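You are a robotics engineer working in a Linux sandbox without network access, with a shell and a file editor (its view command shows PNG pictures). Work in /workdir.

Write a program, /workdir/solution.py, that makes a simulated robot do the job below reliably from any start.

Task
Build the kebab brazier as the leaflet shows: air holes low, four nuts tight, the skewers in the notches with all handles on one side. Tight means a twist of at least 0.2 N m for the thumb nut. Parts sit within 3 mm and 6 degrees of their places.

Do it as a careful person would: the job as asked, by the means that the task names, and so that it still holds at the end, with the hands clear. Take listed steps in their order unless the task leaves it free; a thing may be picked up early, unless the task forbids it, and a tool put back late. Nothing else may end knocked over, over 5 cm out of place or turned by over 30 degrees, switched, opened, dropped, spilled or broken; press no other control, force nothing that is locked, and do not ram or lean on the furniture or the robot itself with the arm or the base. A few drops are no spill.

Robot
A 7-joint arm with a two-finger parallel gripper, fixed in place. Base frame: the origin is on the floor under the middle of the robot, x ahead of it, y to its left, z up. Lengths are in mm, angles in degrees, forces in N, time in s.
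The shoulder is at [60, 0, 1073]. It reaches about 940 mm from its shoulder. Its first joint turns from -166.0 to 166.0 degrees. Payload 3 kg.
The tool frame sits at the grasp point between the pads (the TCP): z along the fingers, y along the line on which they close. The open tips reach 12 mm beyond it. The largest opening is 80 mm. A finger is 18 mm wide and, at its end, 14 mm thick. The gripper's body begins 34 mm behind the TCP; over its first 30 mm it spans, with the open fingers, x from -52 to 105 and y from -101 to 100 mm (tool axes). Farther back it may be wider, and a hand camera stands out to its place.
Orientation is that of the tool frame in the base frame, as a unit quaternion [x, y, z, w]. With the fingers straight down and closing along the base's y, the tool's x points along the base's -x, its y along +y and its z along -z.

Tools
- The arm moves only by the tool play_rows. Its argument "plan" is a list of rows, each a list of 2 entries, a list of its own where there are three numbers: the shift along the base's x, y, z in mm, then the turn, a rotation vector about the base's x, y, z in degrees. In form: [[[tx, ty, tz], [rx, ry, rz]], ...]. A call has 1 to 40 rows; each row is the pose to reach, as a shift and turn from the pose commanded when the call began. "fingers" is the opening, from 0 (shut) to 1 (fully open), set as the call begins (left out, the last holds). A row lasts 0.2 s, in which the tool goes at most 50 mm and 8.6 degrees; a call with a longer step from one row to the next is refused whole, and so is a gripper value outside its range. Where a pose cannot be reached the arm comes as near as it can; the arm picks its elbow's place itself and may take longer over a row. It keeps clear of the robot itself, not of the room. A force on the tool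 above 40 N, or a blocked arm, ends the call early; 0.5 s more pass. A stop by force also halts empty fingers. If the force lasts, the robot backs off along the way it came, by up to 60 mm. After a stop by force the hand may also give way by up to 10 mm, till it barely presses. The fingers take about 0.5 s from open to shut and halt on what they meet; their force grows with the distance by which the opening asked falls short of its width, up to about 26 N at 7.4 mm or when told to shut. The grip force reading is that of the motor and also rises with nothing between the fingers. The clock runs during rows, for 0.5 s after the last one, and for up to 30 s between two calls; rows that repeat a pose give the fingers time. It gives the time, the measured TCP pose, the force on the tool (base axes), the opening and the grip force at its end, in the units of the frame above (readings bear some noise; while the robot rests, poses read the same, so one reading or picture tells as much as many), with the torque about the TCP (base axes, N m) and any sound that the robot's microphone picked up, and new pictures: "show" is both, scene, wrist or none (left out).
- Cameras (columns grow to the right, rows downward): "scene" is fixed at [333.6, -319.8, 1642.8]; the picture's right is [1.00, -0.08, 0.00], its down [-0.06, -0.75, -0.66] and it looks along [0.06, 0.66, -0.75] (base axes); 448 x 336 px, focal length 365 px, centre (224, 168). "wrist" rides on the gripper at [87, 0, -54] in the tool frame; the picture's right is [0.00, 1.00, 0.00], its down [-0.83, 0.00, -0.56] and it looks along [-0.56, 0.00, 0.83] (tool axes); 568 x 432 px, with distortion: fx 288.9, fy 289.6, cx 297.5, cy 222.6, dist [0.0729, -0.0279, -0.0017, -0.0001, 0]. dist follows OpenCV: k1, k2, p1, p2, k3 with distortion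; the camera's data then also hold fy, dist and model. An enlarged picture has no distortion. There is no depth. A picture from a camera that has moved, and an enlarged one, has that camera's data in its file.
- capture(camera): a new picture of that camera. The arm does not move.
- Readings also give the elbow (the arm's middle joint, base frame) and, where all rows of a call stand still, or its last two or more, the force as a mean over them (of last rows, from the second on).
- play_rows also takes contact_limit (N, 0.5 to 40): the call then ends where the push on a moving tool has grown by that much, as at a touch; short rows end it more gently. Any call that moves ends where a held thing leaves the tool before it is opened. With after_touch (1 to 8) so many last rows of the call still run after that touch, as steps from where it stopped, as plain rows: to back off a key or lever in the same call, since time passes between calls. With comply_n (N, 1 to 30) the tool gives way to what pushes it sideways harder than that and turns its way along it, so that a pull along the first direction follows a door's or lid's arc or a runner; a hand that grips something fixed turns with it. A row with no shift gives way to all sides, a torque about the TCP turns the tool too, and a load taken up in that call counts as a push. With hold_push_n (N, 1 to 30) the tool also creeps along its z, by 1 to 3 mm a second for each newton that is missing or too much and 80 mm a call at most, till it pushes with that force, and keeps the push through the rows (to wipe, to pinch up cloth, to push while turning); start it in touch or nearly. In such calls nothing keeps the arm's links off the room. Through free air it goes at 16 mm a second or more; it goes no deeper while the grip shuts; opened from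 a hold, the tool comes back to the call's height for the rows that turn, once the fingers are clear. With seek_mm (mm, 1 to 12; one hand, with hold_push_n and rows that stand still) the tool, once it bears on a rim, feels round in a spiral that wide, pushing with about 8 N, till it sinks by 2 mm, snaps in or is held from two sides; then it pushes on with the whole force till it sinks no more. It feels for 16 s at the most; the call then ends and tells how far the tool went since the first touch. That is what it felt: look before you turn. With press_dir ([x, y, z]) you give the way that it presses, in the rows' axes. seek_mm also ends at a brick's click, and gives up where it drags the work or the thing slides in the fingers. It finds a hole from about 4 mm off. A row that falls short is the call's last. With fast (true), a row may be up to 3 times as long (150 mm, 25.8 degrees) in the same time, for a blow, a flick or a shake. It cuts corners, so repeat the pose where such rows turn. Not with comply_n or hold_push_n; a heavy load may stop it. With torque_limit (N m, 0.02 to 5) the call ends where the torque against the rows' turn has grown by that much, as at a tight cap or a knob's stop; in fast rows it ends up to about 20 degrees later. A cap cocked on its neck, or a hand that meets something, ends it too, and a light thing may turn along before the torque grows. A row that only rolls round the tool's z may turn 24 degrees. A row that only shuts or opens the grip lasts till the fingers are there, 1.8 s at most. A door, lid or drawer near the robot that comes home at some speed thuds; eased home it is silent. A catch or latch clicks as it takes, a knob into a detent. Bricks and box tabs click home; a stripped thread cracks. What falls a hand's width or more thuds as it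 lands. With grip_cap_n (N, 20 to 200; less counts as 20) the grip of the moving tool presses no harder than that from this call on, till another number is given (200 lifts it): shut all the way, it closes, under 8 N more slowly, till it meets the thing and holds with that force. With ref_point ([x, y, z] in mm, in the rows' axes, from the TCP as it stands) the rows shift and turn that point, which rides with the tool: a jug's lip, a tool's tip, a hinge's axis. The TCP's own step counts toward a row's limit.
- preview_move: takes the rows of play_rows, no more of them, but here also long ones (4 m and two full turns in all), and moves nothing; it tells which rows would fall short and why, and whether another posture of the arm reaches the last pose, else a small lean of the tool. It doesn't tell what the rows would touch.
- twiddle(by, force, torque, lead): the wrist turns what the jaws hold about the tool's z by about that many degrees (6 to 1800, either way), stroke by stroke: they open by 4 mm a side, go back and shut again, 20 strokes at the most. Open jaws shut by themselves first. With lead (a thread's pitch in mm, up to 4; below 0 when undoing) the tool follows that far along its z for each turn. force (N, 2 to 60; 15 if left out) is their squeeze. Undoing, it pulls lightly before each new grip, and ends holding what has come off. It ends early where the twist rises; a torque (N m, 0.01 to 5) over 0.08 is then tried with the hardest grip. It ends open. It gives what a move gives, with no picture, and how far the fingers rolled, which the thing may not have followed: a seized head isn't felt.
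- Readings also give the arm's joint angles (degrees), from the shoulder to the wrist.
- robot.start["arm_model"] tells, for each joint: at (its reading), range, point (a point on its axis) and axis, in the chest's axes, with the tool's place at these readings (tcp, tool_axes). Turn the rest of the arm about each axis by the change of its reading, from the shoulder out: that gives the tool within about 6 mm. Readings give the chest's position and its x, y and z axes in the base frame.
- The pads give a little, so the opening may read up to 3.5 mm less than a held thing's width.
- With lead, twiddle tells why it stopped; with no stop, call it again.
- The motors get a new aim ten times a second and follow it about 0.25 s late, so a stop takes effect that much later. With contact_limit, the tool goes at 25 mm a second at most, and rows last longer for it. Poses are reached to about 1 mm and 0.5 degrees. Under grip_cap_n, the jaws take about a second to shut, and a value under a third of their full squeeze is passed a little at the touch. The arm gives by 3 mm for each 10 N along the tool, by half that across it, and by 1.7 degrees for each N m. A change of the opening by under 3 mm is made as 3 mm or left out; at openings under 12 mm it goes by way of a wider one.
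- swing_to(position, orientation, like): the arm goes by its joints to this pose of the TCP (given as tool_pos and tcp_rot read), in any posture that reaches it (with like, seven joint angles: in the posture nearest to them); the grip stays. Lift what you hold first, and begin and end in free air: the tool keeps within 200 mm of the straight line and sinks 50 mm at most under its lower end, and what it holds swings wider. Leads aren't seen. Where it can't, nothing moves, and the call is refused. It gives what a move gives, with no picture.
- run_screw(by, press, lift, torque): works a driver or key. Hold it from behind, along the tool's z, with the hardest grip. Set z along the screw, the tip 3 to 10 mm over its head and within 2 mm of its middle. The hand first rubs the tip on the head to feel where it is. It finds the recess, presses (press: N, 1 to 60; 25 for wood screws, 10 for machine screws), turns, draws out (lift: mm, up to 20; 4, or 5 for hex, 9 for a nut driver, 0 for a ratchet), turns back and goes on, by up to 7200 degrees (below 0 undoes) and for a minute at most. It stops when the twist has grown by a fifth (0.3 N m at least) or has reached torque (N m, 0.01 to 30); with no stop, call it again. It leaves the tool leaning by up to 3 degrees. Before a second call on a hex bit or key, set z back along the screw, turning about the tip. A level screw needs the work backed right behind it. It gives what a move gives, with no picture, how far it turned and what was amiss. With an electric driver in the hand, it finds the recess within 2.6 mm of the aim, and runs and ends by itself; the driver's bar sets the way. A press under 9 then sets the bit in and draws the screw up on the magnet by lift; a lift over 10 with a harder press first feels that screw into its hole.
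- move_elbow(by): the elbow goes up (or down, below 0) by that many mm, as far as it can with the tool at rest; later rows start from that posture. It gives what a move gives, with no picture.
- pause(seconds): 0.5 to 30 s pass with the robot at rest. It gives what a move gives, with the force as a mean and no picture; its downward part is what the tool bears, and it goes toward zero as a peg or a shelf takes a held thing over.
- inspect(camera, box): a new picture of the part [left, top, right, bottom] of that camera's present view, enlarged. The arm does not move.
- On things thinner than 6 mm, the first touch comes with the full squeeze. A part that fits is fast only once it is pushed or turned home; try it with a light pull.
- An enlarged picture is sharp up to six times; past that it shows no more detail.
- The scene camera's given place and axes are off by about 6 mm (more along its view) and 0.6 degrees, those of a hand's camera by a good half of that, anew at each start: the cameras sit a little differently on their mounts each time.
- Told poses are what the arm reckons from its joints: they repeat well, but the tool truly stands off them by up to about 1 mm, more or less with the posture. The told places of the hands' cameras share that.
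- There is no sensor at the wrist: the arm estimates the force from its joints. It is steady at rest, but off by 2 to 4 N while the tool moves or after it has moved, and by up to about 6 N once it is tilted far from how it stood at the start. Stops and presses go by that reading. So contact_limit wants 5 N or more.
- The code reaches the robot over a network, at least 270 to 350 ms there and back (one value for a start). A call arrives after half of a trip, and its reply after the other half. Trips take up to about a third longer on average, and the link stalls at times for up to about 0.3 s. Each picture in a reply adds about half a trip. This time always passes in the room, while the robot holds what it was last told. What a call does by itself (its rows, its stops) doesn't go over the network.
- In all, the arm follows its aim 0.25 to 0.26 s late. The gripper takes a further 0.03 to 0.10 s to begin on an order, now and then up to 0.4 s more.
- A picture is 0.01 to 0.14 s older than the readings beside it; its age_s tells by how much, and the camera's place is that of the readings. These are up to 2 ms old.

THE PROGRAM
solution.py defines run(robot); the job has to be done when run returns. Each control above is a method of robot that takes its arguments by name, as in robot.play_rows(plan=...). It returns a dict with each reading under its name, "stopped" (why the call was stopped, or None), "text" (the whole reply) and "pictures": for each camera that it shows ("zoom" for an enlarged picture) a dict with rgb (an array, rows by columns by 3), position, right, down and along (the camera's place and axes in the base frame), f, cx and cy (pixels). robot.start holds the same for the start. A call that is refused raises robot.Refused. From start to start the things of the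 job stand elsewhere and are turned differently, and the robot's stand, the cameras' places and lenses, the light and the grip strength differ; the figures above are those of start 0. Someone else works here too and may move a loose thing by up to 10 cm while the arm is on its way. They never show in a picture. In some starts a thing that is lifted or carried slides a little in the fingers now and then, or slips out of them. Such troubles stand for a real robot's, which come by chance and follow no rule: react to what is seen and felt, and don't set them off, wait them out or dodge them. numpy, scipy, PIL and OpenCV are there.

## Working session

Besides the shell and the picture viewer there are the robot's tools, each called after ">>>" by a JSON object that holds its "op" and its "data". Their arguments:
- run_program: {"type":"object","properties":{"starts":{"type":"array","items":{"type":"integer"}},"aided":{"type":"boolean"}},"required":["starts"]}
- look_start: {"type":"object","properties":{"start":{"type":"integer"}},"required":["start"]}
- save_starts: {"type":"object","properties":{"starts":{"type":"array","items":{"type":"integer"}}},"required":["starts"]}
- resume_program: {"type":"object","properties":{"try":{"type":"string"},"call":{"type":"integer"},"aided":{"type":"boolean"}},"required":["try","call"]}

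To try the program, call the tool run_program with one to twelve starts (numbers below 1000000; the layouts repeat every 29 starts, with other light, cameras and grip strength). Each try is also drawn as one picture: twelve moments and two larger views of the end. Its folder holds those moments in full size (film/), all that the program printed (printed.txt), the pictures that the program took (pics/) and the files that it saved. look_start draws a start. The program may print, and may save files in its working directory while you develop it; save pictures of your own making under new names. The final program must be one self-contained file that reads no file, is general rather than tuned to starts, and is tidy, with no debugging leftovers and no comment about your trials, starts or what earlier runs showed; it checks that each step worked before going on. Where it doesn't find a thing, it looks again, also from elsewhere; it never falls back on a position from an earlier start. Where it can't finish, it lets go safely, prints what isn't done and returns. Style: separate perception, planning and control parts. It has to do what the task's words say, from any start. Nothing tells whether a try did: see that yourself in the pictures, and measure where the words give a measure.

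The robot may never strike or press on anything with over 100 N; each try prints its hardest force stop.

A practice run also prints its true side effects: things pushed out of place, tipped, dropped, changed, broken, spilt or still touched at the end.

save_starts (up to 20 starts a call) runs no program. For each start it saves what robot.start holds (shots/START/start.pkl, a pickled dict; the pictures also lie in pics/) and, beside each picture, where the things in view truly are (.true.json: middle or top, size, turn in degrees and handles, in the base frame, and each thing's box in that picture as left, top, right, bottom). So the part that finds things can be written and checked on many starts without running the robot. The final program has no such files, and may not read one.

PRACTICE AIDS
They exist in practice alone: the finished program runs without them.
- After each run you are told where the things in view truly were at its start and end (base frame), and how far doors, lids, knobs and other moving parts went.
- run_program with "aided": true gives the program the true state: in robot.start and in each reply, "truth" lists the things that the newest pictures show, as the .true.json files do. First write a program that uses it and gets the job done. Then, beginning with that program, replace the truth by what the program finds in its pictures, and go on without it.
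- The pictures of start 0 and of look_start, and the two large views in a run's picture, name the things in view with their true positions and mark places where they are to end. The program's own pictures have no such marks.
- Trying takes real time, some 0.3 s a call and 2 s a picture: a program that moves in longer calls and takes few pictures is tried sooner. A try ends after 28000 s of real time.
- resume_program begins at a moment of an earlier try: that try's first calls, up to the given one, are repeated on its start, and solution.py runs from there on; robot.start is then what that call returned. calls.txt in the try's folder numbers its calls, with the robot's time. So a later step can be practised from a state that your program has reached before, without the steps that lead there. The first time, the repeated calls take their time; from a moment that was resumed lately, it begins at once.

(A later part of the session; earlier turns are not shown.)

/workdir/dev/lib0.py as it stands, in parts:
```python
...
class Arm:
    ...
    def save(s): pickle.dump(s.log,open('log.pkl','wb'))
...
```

```bash
cd /workdir && cat src/48_fallen.py; sed -n 1,140p src/20_parts.py; cat tmp/r2.py | head -40
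```

```text
# ----------------------------------------------------------------------------
# Perception: finding a thing that has fallen or been moved, however it lies
# ----------------------------------------------------------------------------

Fall = namedtuple("Fall", "attitudes variants likenesses")


def leanings(rolls, pitches):
    return [turn(y=pitch) @ turn(x=roll) for roll, pitch in product(rolls, pitches)]


def slides(*lengths):
    return [shift(length) for length in lengths]


FLIP = leanings((0, 180), [0])
ROLLS = leanings(range(0, 360, 15), [0])
HOLES_HIGH = [shift(z=36) @ turn(x=180)]
RAIL_ROLLS = leanings((0, 20, -20, 45, -45, 90, -90, 124, -124), [0])
NUT_TURNS = FLIP + [turn(z=yaw) @ turn(y=80) for yaw in range(0, 360, 45)]
POST_TURNS = [turn(z=roll) for roll in (0, 30, 60)]
FALLS = {POST: Fall(leanings([0], (0, 40, 70, 90)), POST_TURNS, POST_TURNS),
         LONG_PLATE: Fall(leanings([90], range(0, 41, 5)), ROLLS, slides(0, 22, -22, 44, -44) + HOLES_HIGH),
         SHORT_PLATE: Fall(leanings([90], range(0, 91, 15)), ROLLS, slides(0, 26, -26) + HOLES_HIGH),
         GRATE: Fall(leanings((0, 20, 40), (0, 12, -12, 25, -25)), slides(0, 4, -4), slides(0, 12, -12, 24, -24)),
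         RAIL: Fall(leanings([0], (0, 7, 15, 25, 40)), RAIL_ROLLS, RAIL_ROLLS + slides(12, -12, 38, -38, 76, -76)),
         NUT: Fall(FLIP, NUT_TURNS, NUT_TURNS),
         SKEWER: Fall(leanings([0], (0, 15, 35, 60)), [turn(), turn(z=180)], leanings([0], (0, 5, -5, 10, -10)))}


REPOSES = {POST: [POST.resting(turn(y=tilt)) for tilt in (0, 90)],
           GRATE: [np.eye(4)],
           RAIL: [RAIL.resting(turn(x=roll)) for roll in (0, 90, 124)],
           NUT: [NUT.resting(turn(y=tilt)) for tilt in (0, 73, 180)],
           SKEWER: SKEWER.stances[:1],
           **{kind: [kind.resting(turn(x=90))] for kind in PLATES}}


def is_credible(scene, plate, views):
    """Whether a plate's thin top edge or its plain face shows. Its outline alone also fits bars and slots."""
    views, others, reliefs = nearest_views(views, plate.centre), scene.solid().grown(-1), []
    if tilt_of(plate.pose) < 12 and is_slotted(plate, scene.rack):
        return track_standing(scene, plate, views, 6).support > 0.6
    top = fit_pose(views, plate.kind.features[1:], plate.pose, (1, 1, 1, 0.5, 0.3, 0.3), 1.5, others=others)
    if tilt_of(plate.pose) < 25 and top.support > 0.85:
        return True
    face = transform(plate.pose, box(spaced(*both(plate.kind.size[0] / 2 - 6), 2.5), [0], spaced(21, 54, 2.5)))
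    for view in views:
        facing = np.abs(unit(face - view.position) @ plate.pose[:3, 1]) > 0.3
        pixels = view.project(face[facing & ~others.hides(view.position, face, 2.0)])
        reliefs += list(sample(view.cue(relief), pixels)[sample(view.clear(), pixels) > 0.99])
    return np.sum(np.array(reliefs) > 0.08) <= 0.25 * len(reliefs)


def upright_guesses(kind, space, count=3):
    """Poses of a plate that has come down upright, from the gleam of its top edge."""
    guesses = [guess for attitude in leanings([0], range(0, 25, 4))
               for guess in space.search(kind.patches[1:], kind.resting(attitude), 1, 0.2, lifts=8, count=count)]
    return [guess @ about(kind.size * UP, shift(along) @ turn(x=lean))
            for _, guess in sorted(guesses, key=lambda entry: -entry[0])[:count]
            for along, lean in product((0, -10, 10), (0, -12, 12))]


def seek_fallen(scene, kind, space, hints=(), tries=5):
    """The best free fit of a kind of thing: at the hinted poses, or where its colour shows unaccounted for."""
    fall, others, patches = FALLS[kind], scene.solid().grown(-1), kind.patches
    if kind in PLATES:
        hints, patches = [*hints, *upright_guesses(kind, space)], patches[:1]
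    middle = patches[0].solid.frames[:, :3, 3].mean(0)
    swing = float(np.clip(1200 / kind.size.max(), 6, 25))
    spread = {NUT: (7, 7, 7, 25, 25, 0), SKEWER: (7, 7, 7, 0, 10, 10)}.get(kind, (7, 7, 7, 15, swing, swing))

    def fit(start, search):
        views = nearest_views(space.views, transform(start, middle))
        found = fit_pose(views, kind.marks, start, spread, search, pose(middle), others)
        skin = transform(found.pose, kind.skin)
        sunk = (skin[:, 2] < scene.table - 6) | others.grown(-2).contains(skin)
        return found if sunk.mean() < 0.1 else found._replace(count=0)

    def best(start, changes, search):
        return max((fit(start @ about(middle, change), search) for change in changes), key=merit)

    def vetted(start):
        found = best(start, fall.likenesses, 4)
        return [found] if kind not in PLATES or is_credible(scene, Thing(kind, found.pose), space.views) else []

    hinted = sorted((fit(hint, 5) for hint in hints), key=merit, reverse=True)
    fits = list(islice(chain.from_iterable(vetted(each.pose) for each in hinted), 1))
    guesses = [guess for attitude in fall.attitudes
               for guess in space.search(patches, kind.resting(attitude), 1, 0.2, lifts=14, count=3)]
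    guesses = [guess for _, guess in sorted(guesses, key=lambda entry: -entry[0])]
    for attempt in range(tries):
        if not guesses or attempt and any(each.support > 0.75 and each.count > kind.size.max() for each in fits):
            break
        guess = guesses.pop(0)
        fits += vetted(best(guess, fall.variants, 7).pose)
        guesses = [other for other in guesses if distance(other, guess) > 10 or angle(other, guess) > 15]
    return max(fits, key=merit, default=Fit(np.eye(4), 0, 0))


def levelled(kind, frame):
    """A round thing's pose, turned about its own axis till its y lies level."""
    if kind is SKEWER:
        return frame @ turn(x=np.degrees(np.arctan2(-frame[2, 1], frame[2, 2])))
    return frame @ turn(z=np.degrees(np.arctan2(frame[2, 1], frame[2, 0]))) if kind is NUT else frame


def lay_downs(scene, kind, frame):
    """A pose set down on the bare table in each attitude that is stable there, with the slant and drop it takes."""
    frame = levelled(kind, frame)
    centre = transform(frame, kind.middle)
    for repose in REPOSES[kind]:
        upward = max((twin[:3, :3] @ repose[2, :3] for twin in kind.twins(frame)), key=lambda way: way[2])
        slant = np.degrees(np.arccos(min(upward[2], 1)))
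        drop = centre[2] - scene.table - transform(repose, kind.middle)[2]
        yield slant, drop, shift(z=-drop) @ about(centre, turn(*slant * unit(np.cross(upward, UP)))) @ frame


def laid_down(scene, kind, frame):
    return min(lay_downs(scene, kind, frame), key=lambda way: way[0])[2]


def reposed(scene, kind, fit, views):
    """A fit set down on the bare table, if the pictures agree."""
    others, levels = scene.solid().grown(-1), []
    propped = others.gap(transform(fit.pose, kind.skin).T) < 6
    for slant, drop, laid in lay_downs(scene, kind, fit.pose):
        if slant < (18 if propped else 35) and abs(drop) < 12:
            centre = transform(laid, kind.middle)
            level = fit_pose(nearest_views(views, centre), kind.marks, laid, (6, 6, 0, 0, 0, 5), 6,
                             inverse(laid) @ pose(centre), others)
            if level.count > 0.75 * fit.count and not others.grown(-2).contains(transform(level.pose, kind.skin)).any():
                levels.append(level)
    return max(levels, key=merit, default=fit)


def is_seated(kind, frame, seat):
    along, across, up = transform(inverse(seat), transform(frame, kind.middle)) - kind.middle
    raised = NUT_TRAVEL + 5 if kind is NUT else 0
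    return (np.hypot(along, across) < (2.5 if kind in (GRATE, SKEWER) else 4) and -4 < up < 3.5 + raised
            and min(angle(frame, twin) for twin in kind.twins(seat)) < (12 if kind in (NUT, POST) else 5))


def stood_in_slot(kind, frame, rack):
    """A plate's pose with its foot in the rack's nearest slot, leaning so that its top edge stays where it is."""
    upright = rack.pose @ in_slot(kind, inverse(rack.pose) @ frame)
    aside = transform(inverse(upright) @ frame, kind.size * UP)[1]
    return upright @ turn(x=-np.degrees(aside / kind.size[2]))


def settle(scene, thing, frame, views):
    """Take a lost thing back into the scene at a pose: in a seat, in the rack, on the table or anyhow."""
    kind = thing.kind
    thing.pose, thing.carrier, thing.tight = levelled(kind, frame), None, False
    seats = [seat for seat in scene.vacant(kind) if is_seated(kind, thing.pose, seat)]
    if seats:
        thing.pose, thing.carrier = (pose(frame[:3, 3], seats[0][:3, :3]) if kind is NUT else seats[0]), scene.base
    elif kind in PLATES:
        thing.carrier = scene.rack if is_slotted(thing, scene.rack) else None
        if thing.carrier and tilt_of(frame) < 12:
            thing.pose = stood_in_slot(kind, frame, scene.rack)
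    elif kind is not SKEWER and tilt_of(frame) < 12 and abs(frame[2, 3] - scene.table) < 5:
        upright = scene.examine(kind, scene.laid(thing.pose, np.eye(4)), views)
        if kind in (NUT, POST) or tilt_of(frame) < 4:
            thing.pose = upright.pose
    thing.fallen |= kind is not SKEWER and tilt_of(thing.pose) > 12
    scene.lost.remove(thing)
    scene.things.append(thing)


def seek_lost(scene, views, centre, reach):
    """Seek the lost things round a point; gives those that were found."""
    found = []
    for thing in list(scene.lost):
        space = ColourSpace(views, np.r_[centre[:2], scene.table], reach, 140, known=scene.things, quorum=2.5)
        slots = [scene.rack.pose @ slot for kind, slot in RACK_LOAD if kind is thing.kind]
        usual = [place for place in [thing.stand] + scene.vacant(thing.kind) + slots
                 if all(distance(place, other.pose) > 10 for other in scene.of_kind(thing.kind))]
        fit = reposed(scene, thing.kind, seek_fallen(scene, thing.kind, space, [thing.pose] + usual), views)
        if fit.count and tilt_of(fit.pose) < 12:
            usual.append(fit.pose)
        plain = max((track_standing(scene, Thing(thing.kind, place), nearest_views(views, place[:3, 3]), 6)
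                     for place in usual), key=merit, default=fit)
        if plain.count > 40 and plain.support > max(0.6, fit.support - 0.1):
            fit = plain
        if fit.support > 0.5 and fit.count > max(40, 0.6 * thing.kind.size.max()):
            settle(scene, thing, fit.pose, views)
            found.append(thing)
    return found


def follow_carrier(scene, carrier, views):
    """Bring the pose of the base, the rack or the skewers' rest up to date."""
    kind, riders = carrier.kind, scene.riders(carrier)

    def fit_near(guess, around):
        near = nearest_views(views, guess[:3, 3])
        if kind is BASE:
            return track_base(scene, carrier, near, guess)
        return track_holder(around, carrier, near, guess, asides=(0, 10, -10, 22, -22))

    fit = fit_near(carrier.pose, scene)
    if fit.tried > 150 and fit.support < 0.45:
        rest = scene.supposing([carrier, *riders])
        space = ColourSpace(views, carrier.pose[:3, 3], 260, 30, known=rest.things)
        guesses = [min(kind.twins(guess), key=lambda twin: angle(twin, carrier.pose))
                   for _, guess in space.search(kind.patches[:1], np.eye(4), kind.folds, count=3)]
        fit = max([fit] + [fit_near(guess, rest) for guess in guesses], key=merit)
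    if fit.count > 100 and fit.support > 0.35:
        scene.move(carrier, fit.pose)


def review(scene, views, suspect):
    """Find a suspect thing anew, and with it all round it that is no longer as it was."""
    place = suspect.centre
    if suspect.kind in STEPS:
        scene.forget(suspect)
    near = [thing for thing in scene.things if thing.solid.gap(suspect.skin.T) < 115]
    for thing in near:
        if thing.kind in (BASE, RACK, REST):
            follow_carrier(scene, thing, views)
    for thing in near:
        if thing.kind in STEPS and (thing.carrier is not scene.base or thing.kind is suspect.kind):
            search = 7 if thing.carrier is scene.rack else 4
            fit = track_standing(scene, thing, nearest_views(views, thing.centre), search)
            if fit.tried > 40 and fit.support < {scene.base: 0.35, scene.rack: 0.5, None: 0.65}[thing.carrier]:
                scene.forget(thing)
            elif fit.tried > 40 and thing.carrier is not scene.base:
                thing.pose = fit.pose
    seek_lost(scene, views, place, 330)
# ----------------------------------------------------------------------------
# The things of the job. Each has its origin under its middle and x along its length.
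# ----------------------------------------------------------------------------

Feature = namedtuple("Feature", "shape colour")
Patch = namedtuple("Patch", "solid colour")
CORNERS = [(1, 1), (-1, 1), (-1, -1), (1, -1)]
ROD_X, ROD_Y, ROD_SHOULDER, ROD_TOP = 115.0, 55.0, 88.0, 100.0
FLOOR = 18.0
WALL = 62.0
NOTCH_PITCH = 38.0
SLOT_PITCH, SLOT_FLOOR = 42.0, 5.0
NUT_TRAVEL = 6.8
TOLERANCE = 3.0


class Kind:
    """What one kind of thing takes up, and what shows of it.

    Its features show over the table, its details over the base, and its marks when it has fallen.
    """

    def __init__(self, name, solid, features, patches, folds=2, stances=(np.eye(4),), details=None, marks=None):
        self.name = name
        self.solid = solid
        self.features = features
        self.details = details or features
        self.marks = marks or features
        self.patches = patches
        self.colours = [patch.colour for patch in patches]
        self.folds = folds
        self.stances = list(stances)
        corners = np.vstack(solid.corners())
        self.middle = (corners.min(0) + corners.max(0)) / 2
        self.size = np.ptp(corners, axis=0)
        self.skin = solid.skin(10.0 if self.size.max() > 300 else 5.0)

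    def twins(self, frame):
        """The poses in which the thing looks the same."""
        return [frame @ turn(z=360 * index / self.folds) for index in range(self.folds)]

    def resting(self, attitude):
        """The thing in an attitude, with its middle over the origin and its lowest point at height 0."""
        corners = np.vstack([piece for feature in self.marks for piece in feature.shape])
        return shift(*-transform(attitude, self.middle)[:2], -transform(attitude, corners)[:, 2].min()) @ attitude


class Thing:
    """One thing. Its carrier is the base or the rack, if it sits in one; its stand is where it last rested."""

    def __init__(self, kind, frame, carrier=None):
        self.kind = kind
        self.pose = self.home = self.stand = frame
        self.carrier = carrier
        self.fallen = self.tight = False
        self.failed_grips = []

    @property
    def centre(self):
        return transform(self.pose, self.kind.middle)

    @property
    def solid(self):
        return self.kind.solid.at(self.pose)

    @property
    def skin(self):
        return transform(self.pose, self.kind.skin)


def base_kind():
    tray = Solid.of((both(130.6), both(71), (13.7, 23.5)))
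    rods = Solid.of(*[((ROD_X * x - 3, ROD_X * x + 3), (ROD_Y * y - 3, ROD_Y * y + 3), (FLOOR, ROD_TOP))
                      for x, y in CORNERS])
    rims = Solid.of(*[extent for side in (-1, 1) for extent in (
        (both(130.6), (side * 67.5, side * 71)[::side], (0, 23.5)),
        ((side * 127, side * 130.6)[::side], both(71), (0, 23.5)))])
    floor = Solid.of((both(130.6), both(71), (8, FLOOR)))
    shanks, tips = ([lathe(*rings, centre=(ROD_X * x, ROD_Y * y), sides=12) for x, y in CORNERS]
                    for rings in (((3, 24), (3, 96.5), (1.95, ROD_TOP)), ((1.95, ROD_TOP),)))
    rim = Feature(tray.corners(), BLACK)
    return Kind("base", floor + rims + rods, [rim], [Patch(tray, BLACK)],
                details=[rim, Feature(shanks, MIRROR), Feature(tips, MIRROR)])


def post_kind():
    tops = [box((3.5, 9.7), (3.5, 9.7), [WALL]) * (x, y, 1) for x, y in CORNERS]
    block = np.vstack([box((5, 8.45), (5, 8.45), [0]), box((2.5, 10.95), (2.5, 10.95), (2.5, 59)), tops[0]])
    sides = Feature([block * (x, y, 1) for x, y in CORNERS] + [lathe((5.7, 0), (5.7, 61))], RED)
    solid = Solid.of((both(11), both(11), (0, WALL)))
    return Kind("post", solid, [sides], [Patch(solid, RED)], folds=4, details=[sides, Feature(tops, MIRROR)])


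def plate_kind(name, length, holes):
    solid = Solid.of((both(length / 2), both(1.25), (0, 60)))
    edge = box(both(length / 2), both(1.27), (59.9, 60))
    sheet = np.vstack([box(both(length / 2), both(1.27), (5, 60)), box(both(length / 2 - 2.5), both(1.27), [0])])
    row = Solid.of(*[((x - 3.5, x + 3.5), both(3.5), (8.5, 15.5)) for x in holes])
    holes = [transform(shift(x, 0, 12) @ turn(x=90), lathe((3.75, 0), sides=12)) for x in holes]
    top = Solid.of((both(length / 2), both(1.5), (59.5, 60.5)))
    return Kind(name, solid, [Feature([edge], STEEL), Feature([edge], MIRROR)], [Patch(row, HOLE), Patch(top, RIDGE)],
                details=[Feature([edge], MIRROR), Feature([sheet], MIRROR)],
                marks=[Feature([sheet], MIRROR), Feature(holes, MIRROR)])


def grate_kind():
    bars = Solid.of((both(100), both(42), (0, 12)))
    tops = [box((x - 2, x + 2), both(37.5), [12]) for x in range(-96, 97, 12)]
    sides = [box(both(100), (y - 2, y + 2), [12]) for y in both(40)]
    handle = [transform(shift(0, 0, 47) @ turn(y=90), lathe((4, -23), (4, 23), sides=8))]
    handle += [np.vstack([lathe((4, z), centre=(x * side, 0), sides=8) for x, z in ((24, 12), (21, 47))])
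               for side in (-1, 1)]
    return Kind("grate", bars + Solid.of((both(28), both(4), (12, 51))),
                [Feature(tops + sides, MIRROR), Feature(handle, MIRROR)], [Patch(bars, IRON), Patch(bars, BLACK)],
                details=[Feature(tops, SHEEN), Feature(sides + handle, MIRROR)])


def rail_kind():
    bar = Solid.of((both(127), both(11), (0, 6)))
    ends = np.r_[-102.5, NOTCH_PITCH * np.arange(-2, 3), 102.5]
    teeth = [np.vstack([box((left + gap, right - gap), both(3), zs) for gap, zs in ((3.5, (6, 13)), (7.5, [18]))])
             for left, right in zip(ends, ends[1:])]
    holes = [lathe((3.8, 6), centre=(x, 0), sides=12) for x in both(ROD_X)]
    whole = Feature(bar.corners() + teeth, BLACK)
    return Kind("rail", bar + Solid.of((both(99), both(3), (6, 18))), [whole], [Patch(bar, BLACK)],
                details=[Feature(bar.corners(), MIRROR), Feature(teeth, SHEEN)],
                marks=[whole, Feature(teeth + holes, MIRROR)])


def nut_kind():
    shape = [lathe((13.4, 14.5), (13.4, 24.7), (11, 26)), lathe((6.8, 0), (6.8, 15)), lathe((9, 0), (6.8, 4.5))]
    head = Solid.of((both(13.5), both(8), (14.5, 26)), (both(8), both(13.5), (14.5, 26)))
    return Kind("nut", head + Solid.of((both(8), both(8), (0, 14.5))), [Feature(shape, BRASS)],
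                [Patch(head, BRASS)], folds=24, details=[Feature(shape, MIRROR)])


def skewer_kind():
    """Unlike the others, a skewer has its origin on its axis. The point is at +x."""
    handle = Solid.of(((-120, -56), both(8), both(8)))
    blade = Solid.of(((-56, 120), both(2.5), both(2.5)))
import sys,time,json,glob; sys.path.insert(0,'/workdir/dev'); sys.path.insert(0,'/workdir/tmp')
import p1
from rec import *
def setup(s,near):
    run=f'064_start{s}'; pl0=load_state(run,0); st=pickle.load(open(f'/workdir/runs/{run}/state0.pkl','rb')); sc=pl0.scene
    t=min(sc.loose(SKEWER),key=lambda t:np.linalg.norm(t.centre[:2]-near))
    seats=[sc.base.pose@x for x in SEATS[SKEWER]]
    pl=pl0.at_step(SKEWER).supposing([x for x in sc.loose(SKEWER) if x is not t],[Thing(SKEWER,seats[i],sc.base) for i in (0,1,2,4)])
    [setattr(n,"tight",True) for n in pl.scene.of_kind(NUT)]
    def view(n):
        f=f'/workdir/runs/{run}/pics/{n}_wrist'; c=dict(json.load(open(f+'.json')),rgb=np.array(Image.open(f+'.png').convert('RGB')))
        tool=View(c).told@inverse(st['mount']); return View(c,st['corr'],st['bal'],finger_solid(80).at(tool))
    return pl0,pl,t,view
def desc(pl,t): Bi=inverse(pl.scene.base.pose); return (t.centre.round(1),round(yaw_of(t.pose),1),round(tilt_of(t.pose),1))
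if __name__=='__main__':
  if sys.argv[1]=='282':
    pl0,pl,t,view=setup(282,(669,300)); c=lambda p:p and round(p.cost)
    print('outlook',pl0.outlook(t),'walled',pl0.is_walled_in(t),'gap',pl0.scene.base.solid.gap(t.skin.T),t.carrier)
    for step in STEPS:
        q=pl0.at_step(step); a=Obstacles(q.scene); P=[(g,q.pick(t,g,a)) for g in GRIPS[SKEWER]]; P=[round(g.cost+p.cost) for g,p in P if p]
        print(step.name,len(P),sorted(P)[:4],c(q.aside(t)),flush=True)
    review(pl.scene,[view(n) for n in (743,746,750,753)],t); print(desc(pl,t),len(pl.presses(t)),c(pl.dragging(t)))
  else:
    pl0,pl,t,view=setup(287,(921,100))
    for ns in ((633,636,639,642),(653,656,659,662),(665,668,671,674)):
        review(pl.scene,[view(n) for n in ns],t); t=pl.scene.loose(SKEWER)[0]; P=pl.presses(t); p=pl.dragging(t)
        print(desc(pl,t),len(P),[round(g.cost+h.cost) for g,h in P[:5]],p and (p1.pd(p),(p.place.tool-p.pick.tool)[:3,3].round(),pl.kinematics.slack(p.pick.tool)),flush=True)
```

```bash
cd /workdir && python3 - <<'E'
from PIL import Image, ImageDraw
ns=['186_wrist','188_zoom','192_zoom','199_zoom','202_zoom','208_zoom','211_zoom','217_zoom','220_zoom','225_wrist','240_wrist','249_wrist','263_wrist','273_wrist','287_wrist','297_wrist']
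W,H=426,324
im=Image.new('RGB',(4*W,4*H))
for i,n in enumerate(ns):
    p=Image.open(f'runs/066_start310/pics/{n}.png').convert('RGB'); p.thumbnail((W,H)); ImageDraw.Draw(p).text((4,4),n,fill=(255,255,0)); im.paste(p,((i%4)*W,(i//4)*H))
im.save('tmp/m310.png')
E
cat dev/rec.py | head -50; sed -n 1,79p src/75_survey.py; ls runs | grep -E '^06[2-6]' | tr '\n' ' '; ls runs/064_start280
```

```text
import sys; sys.path.insert(0,'/workdir/dev')
from off import *
from PIL import Image
KINDS={k.name:k for k in (BASE,POST,GRATE,RAIL,NUT,SKEWER,LONG_PLATE,SHORT_PLATE,RACK,REST,LEAFLET)}
NAMES['nut']='thumb nut'
class Rec:
    def __init__(s,run):
        s.dir=f'/workdir/runs/{run}'; s.d=pickle.load(open(s.dir+'/rec.pkl','rb')); s.shots={x['n']:x for x in s.d['shots']}; s.events=s.d['events']
        for e in s.events: e['n']=s.d['shots'][e['shot']]['n']
    def shot(s,n):
        import glob
        x=s.shots[n]; F=sorted((g for g in glob.glob(s.dir+'/pics/*.png') if '/000_' not in g),key=lambda g:int(g.split('/')[-1].split('_')[0])); f=F[len(F)-len(s.shots)+list(s.shots).index(n)]
        return Shot(dict(x['pic'],rgb=np.array(Image.open(f).convert('RGB'))),x['tool'],x['opening'])
    def view(s,n):
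        x=s.shot(n); return View(x.picture,s.d['corr'],s.d['bal'],finger_solid(x.opening).at(x.tool))
    def scene(s,e):
        th=[Thing(KINDS[k],p) for k,p,c in e['scene']]; sc=Scene(th[0].pose); sc.things=th; sc.base=th[0]
        for t,(k,p,c) in zip(th,e['scene']): t.carrier=c and [u for u in th if u.kind.name==c][0]
        return sc
def wide(sc,g):
    if len(g)==4: return g
    back=transform(inverse(sc.base.pose),np.c_[g,np.zeros(len(g))])[:,1].max()
    return transform(sc.base.pose,[(-688,back,0),(688,back,0),(688,-263,0),(-688,-263,0)])[:,:2]
def review_case(R,i):
    r=R.d['reviews'][i]; sc=R.scene(r); sc.ground=wide(sc,r['ground']); sc.lost=[Thing(KINDS[k],p) for k,p in r['lost']]
    k,p,j=r['suspect']; t=sc.things[j] if j is not None else next((x for x in sc.lost if np.allclose(x.pose,p)),None) or Thing(KINDS[k],p)
    if j is None: t.fallen=True
    return sc,[R.view(n) for n in r['shots']],t,[x for n in r['shots'] for x in R.shots[n]['truth'] or []]
def load_state(run,call):
    st=pickle.load(open(f'/workdir/runs/{run}/state{call}.pkl','rb')); start=pickle.load(open(f'/workdir/runs/{run}/rec.pkl','rb'))['start']
    th=[Thing(KINDS[k],p) for k,p,c in st['things']]; sc=Scene(th[0].pose); sc.things=th; sc.base=th[0]; sc.ground=wide(sc,st['ground']); sc.table=st['table']
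    for t,(k,p,c) in zip(th,st['things']): t.carrier=c and [u for u in th if u.kind.name==c][0]
    for t,extra in zip(th,st.get('extra',[])): t.__dict__.update(extra)
    return Planner(Kinematics(start),sc)
def plan_view(sc,out='/workdir/tmp/a.png',extra=(),k=1.0):
    pts=np.vstack([t.skin for t in sc.things])[:,:2]; lo=np.minimum(pts.min(0),0)-40; hi=pts.max(0)+40; im=np.full((*((hi-lo)*k).astype(int)[::-1],3),255,np.uint8)
    px=lambda p:np.int32(np.c_[p[:,0]-lo[0],hi[1]-p[:,1]]*k)
    for r in (500,650,800): cv2.circle(im,tuple(px(np.array([[60,0]]))[0].tolist()),int(r*k),(200,200,200))
    for s,col in [(t.solid,(0,0,255) if t.fallen else (0,0,0)) for t in sc.things]+[(e,(255,0,0)) for e in extra]:
        for c in s.corners(): cv2.polylines(im,[cv2.convexHull(px(c))],True,col)
    if out: cv2.imwrite(out,im)
    return im
def survey_case(run):
    import re
    R=Rec(run); first=int(re.search(r'(?:PLAN|SETBACK) #(\d+)',open(R.dir+'/out.txt').read()).group(1))
    ns=[n for n in R.shots if n<=first]; st=pickle.load(open(f'{R.dir}/state{first}.pkl','rb'))
    truth={}
    for n in ns:
        for t in R.shots[n]['truth'] or []: truth[t['name'],tuple(np.round(t['centre']))]=t
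    return R,[R.view(n) for n in ns],st,list(truth.values())
# ----------------------------------------------------------------------------
# Control: the first look over the table
# ----------------------------------------------------------------------------

Station = namedtuple("Station", "aside radius yaw pitch")
FIRST_STATIONS = [[Station(aside, 600, 180, 17) for aside in group]
                  for group in ((20, 0, -20), (-45, 45), (70, -70), (-95, 95))]
MAIN_STATIONS = [Station(-46, 610, 180, 17), Station(-20, 480, 180, 25), Station(20, 480, 180, 25),
                 Station(44, 600, 180, 17), Station(24, 720, 335, 22), Station(-24, 720, 335, 22)]
SPARE_STATIONS = [Station(-55, 720, 300, 22), Station(-55, 460, 180, 25), Station(0, 440, 180, 28),
                  Station(55, 460, 180, 25), Station(50, 720, 300, 22), Station(0, 720, 335, 22)]


class Surveyor:
    """Looks the table over, calibrates the hand's camera and builds the scene."""

    HEIGHT = 330.0

    def __init__(self, robot, arm, eye):
        self.robot = robot
        self.arm = arm
        self.eye = eye
        self.kinematics = arm.kinematics

    def visit(self, tools):
        shots = []
        for tool in tools:
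            if self.kinematics.solve(tool) is not None:
                self.arm.swing(tool)
                shots.append(self.eye.shoot())
        return shots

    def station_poses(self, stations, centre):
        middle = self.kinematics.azimuth(centre)
        foot = np.r_[self.kinematics.shoulder[:2], centre[2] + self.HEIGHT]
        return [downward(foot + radius * heading(middle + aside), middle + aside + yaw, pitch)
                for aside, radius, yaw, pitch in stations]

    def seek_base(self):
        centre = work_centre(self.robot.start["pictures"]["scene"])
        if centre is None:
            centre = np.r_[self.arm.pose[:2, 3], np.mean(TABLE_HEIGHTS)]
        shots, under_shoulder = [], np.r_[centre[:2], self.kinematics.shoulder[2] - self.HEIGHT]
        for stations in FIRST_STATIONS:
            shots += self.visit(self.station_poses(stations, under_shoulder))
            self.eye.balance = table_balance([shot.picture for shot in shots], centre)
            pads = pad_view(shots, self.eye.balance)
            self.eye.correction = inverse(pads.told) @ pads.pose
            base = find_base([self.eye.view(shot) for shot in shots], centre)
            if base is not None:
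                return shots, base
        raise Setback("the base is nowhere to be seen")

    def survey(self):
        if self.arm.opening < Arm.FULL_OPENING - 2:
            self.arm.set_opening(Arm.FULL_OPENING)
        shots, base = self.seek_base()
        centre = base[:3, 3]
        azimuth = self.kinematics.azimuth(centre)
        shots += self.visit(self.station_poses(MAIN_STATIONS, centre))
        shots += self.visit([downward(centre + (0, 0, 255) + 20 * heading(azimuth + yaw), azimuth + yaw, 14)
                             for yaw in (345, 270, 180, 95)])
        self.eye.balance = table_balance([shot.picture for shot in shots], centre)
        views = [self.eye.view(shot) for shot in shots]
        self.eye.correction, base = calibrate(views, pad_view(shots, self.eye.balance), shots[0], base)
        scene = Scene(max(BASE.twins(base), key=lambda twin: twin[:3, 1] @ heading(azimuth)))
        scene.take_stock(views)
        if scene.missing():
            shots = self.visit(self.station_poses(SPARE_STATIONS, centre))
            views += [self.eye.view(shot) for shot in shots]
            scene.take_stock(views)
        if scene.missing():
            scene.take_stock(views, 0.6)
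        if RACK in scene.missing():
            raise Setback("the rack of plates is nowhere to be seen")
        scene.ground = find_ground(views, scene)
        scene.lost = [Thing(kind, scene.base.pose) for kind in scene.missing() if kind in STEPS
                      for _ in range(STOCK[kind] - len(scene.of_kind(kind)))]
        return scene
062_start11 062_start225 062_start228 062_start229 062_start24 062_start254 063_start261 063_start262 063_start263 063_start264 063_start265 063_start266 063_start267 063_start268 063_start269 063_start270 064_start280 064_start281 064_start282 064_start283 064_start284 064_start285 064_start286 064_start287 064_start288 064_start289 066_start309 066_start310 066_start311 066_start316 calls.txt
film
film.png
pics
printed.txt
solution.py
```

View /workdir/tmp/m310.png

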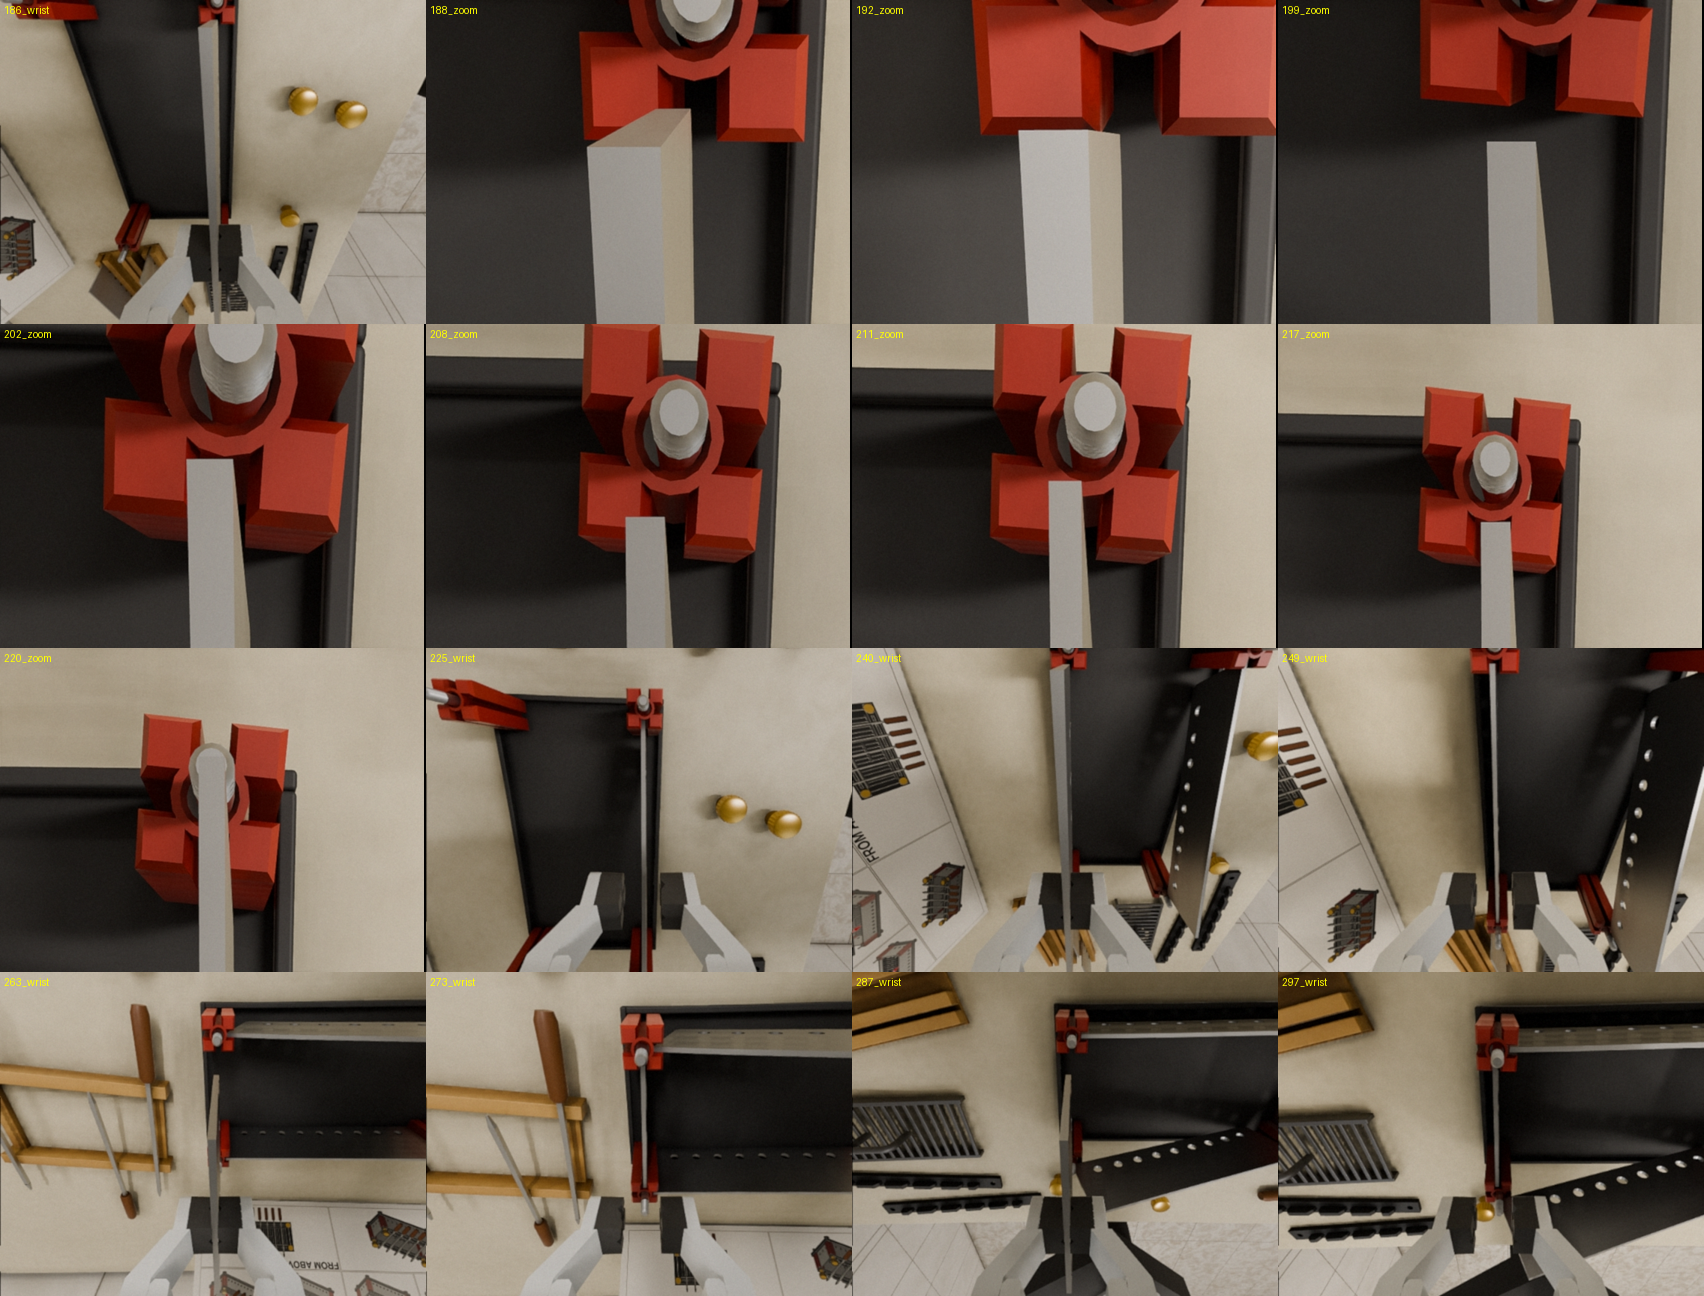

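```bash
cd /workdir && cat tmp/r1.py | head -40; sed -n 1,74p src/40_calibration.py | grep -n "def " ; grep -n "class Eye" -A48 src/*.py | cut -d- -f3- ; grep -n "def first_open" -A12 src/60_planner.py; grep -n "^STEPS\|^SEATS\|^PLATES" -A3 src/20_parts.py; python3 - <<'E'
from PIL import Image
a=[Image.open(f'/workdir/runs/066_start310/pics/{n}_wrist.png').convert('RGB').resize((852,648)) for n in (225,249)]
im=Image.new('RGB',(1704,648)); im.paste(a[0],(0,0)); im.paste(a[1],(852,0)); im.save('/workdir/tmp/m2.png')
E
```

```text
import sys,time,json,glob; sys.path.insert(0,'/workdir/dev')
from rec import *
s=sys.argv[1]; d=f'/workdir/runs/064_start{s}'; start=pickle.load(open(f'/workdir/shots/{s}/start.pkl','rb'))
F=sorted((g for g in glob.glob(d+'/pics/*_wrist.png') if '/000_' not in g),key=lambda g:int(g.split('/')[-1].split('_')[0]))
def pic(f): return dict(json.load(open(f[:-4]+'.json')),rgb=np.array(Image.open(f).convert('RGB')))
class Fake:
    Refused=KeyError
    def __init__(s): s.start=start; s.i=0; s.rep=dict(start)
    def swing_to(s,position,orientation,like):
        c=pic(F[s.i]); cam=View(c).told; t=cam@inverse(mount); t[:3,3]=position
        s.rep=dict(s.rep,tool_pos=position,tcp_rot=Rotation.from_matrix(t[:3,:3]).as_quat()); s.rep['joint angles']=like; return s.rep
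    def pause(s,**k): return s.rep
    def capture(s,camera): s.i+=1; return dict(pictures=dict(wrist=pic(F[s.i-1])))
r=Fake(); mount=Eye(r,Arm(r)).mount; b=Builder(r); sc=b.scene
st=dict(things=[(t.kind.name,t.pose.copy(),t.carrier and t.carrier.kind.name) for t in sc.things],lost=[],extra=[dict(fallen=t.fallen,tight=t.tight,home=t.home) for t in sc.things],ground=sc.ground,table=sc.table,corr=b.eye.correction,bal=b.eye.balance,mount=mount)
pickle.dump(st,open(d+'/state0.pkl','wb')); pickle.dump(dict(start=start),open(d+'/rec.pkl','wb'))
Bi=inverse(sc.base.pose); print(s,r.i,[t.kind.name for t in sc.lost])
for t in sc.of_kind(SKEWER,REST): print(t.kind.name,t.centre.round(),transform(Bi,t.centre).round(),round(yaw_of(Bi@t.pose)),round(tilt_of(t.pose)))
plan_view(sc,f'/workdir/tmp/pv{s}.png',k=0.7)
sys.path.insert(0,'/workdir/tmp'); sys.argv=sys.argv[:1]; import p6
print(p6.sim(b.planner))
8:def table_balance(pictures, centre):
17:def pad_view(shots, balance):
34:    def midpoint(masks):
43:def calibrate(views, pads, shot, base):
51:    def unpack(values):
57:    def errors(values):
src/70_arm.py:96:class Eye:
    """The camera on the hand."""

    def __init__(self, robot, arm):
        self.robot = robot
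        self.arm = arm
        self.lens = View(robot.start["pictures"]["wrist"])
        self.mount = inverse(arm.pose) @ self.lens.told
        self.correction = np.eye(4)
        self.balance = np.ones(3)

    def shoot(self, part=None):
        """A picture, or an enlarged part of it, placed by the tool's own reading."""
        if part is None:
            picture = self.robot.capture(camera="wrist")["pictures"]["wrist"]
        else:
            picture = self.robot.inspect(camera="wrist", box=part)["pictures"]["zoom"]
        return Shot(dict(picture, position=(self.arm.pose @ self.mount)[:3, 3]), self.arm.pose, self.arm.opening)

    def view(self, shot):
        return View(shot.picture, self.correction, self.balance, finger_solid(shot.opening).at(shot.tool))

    def look(self):
        return self.view(self.shoot())

    def look_closely(self, points, margin=40):
        """A view that is enlarged round some points."""
        whole = self.lens.size
        pixels = self.lens.pixels(transform(inverse(self.arm.pose @ self.mount @ self.correction), points))
        pixels = np.clip(pixels, margin, whole - margin)
        share = np.max((np.ptp(pixels, axis=0) + 2 * margin) / whole)
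        if share > 0.85:
            return self.look()
        corner = np.clip((pixels.min(0) + pixels.max(0) - whole * share) / 2, 0, whole * (1 - share))
        return self.view(self.shoot(np.r_[corner, corner + whole * share].astype(int).tolist()))
209:    def first_open(self, last):
210-        """The first step up to another that is not done, or None."""
211-        return first(step for step in STEPS[:STEPS.index(last) + 1] if self.is_open(step))
212-
213-    def next_move(self, step):
214-        """The next thing to do toward a step, or None if the arm can get at none of its things."""
215-        begun = len(self.scene.vacant(step)) < len(SEATS[step])
216-        loose = self.scene.loose(step)
217-        return (first(map(self.tightening, self.slack_nuts())) or self.tidying(step)
218-                or not begun and (self.clearing(step) or self.towing(step)) or self.seating(step)
219-                or first(map(self.aside, loose)) or self.towing(step) or self.freeing(loose))
220-
221-    def seating(self, step):
174:PLATES = (LONG_PLATE, SHORT_PLATE)
175-RACK, REST, LEAFLET = rack_kind(), rest_kind(), leaflet_kind()
176-RACK_LOAD = ([(LONG_PLATE, shift(0, y, SLOT_FLOOR)) for y in (0, SLOT_PITCH)]
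177-             + [(SHORT_PLATE, shift(x, -SLOT_PITCH, SLOT_FLOOR)) for x in both(64)])
--
181:SEATS = {POST: [shift(ROD_X * x, ROD_Y * y, FLOOR) for x, y in CORNERS],
182-         LONG_PLATE: [shift(0, y, FLOOR) for y in both(ROD_Y)],
183-         SHORT_PLATE: [level_pose(x, 0, FLOOR, 90) for x in both(ROD_X)],
184-         GRATE: [shift(0, 0, FLOOR)],
--
188:STEPS = list(SEATS)
189-
190-
191-def in_slot(kind, frame):
```

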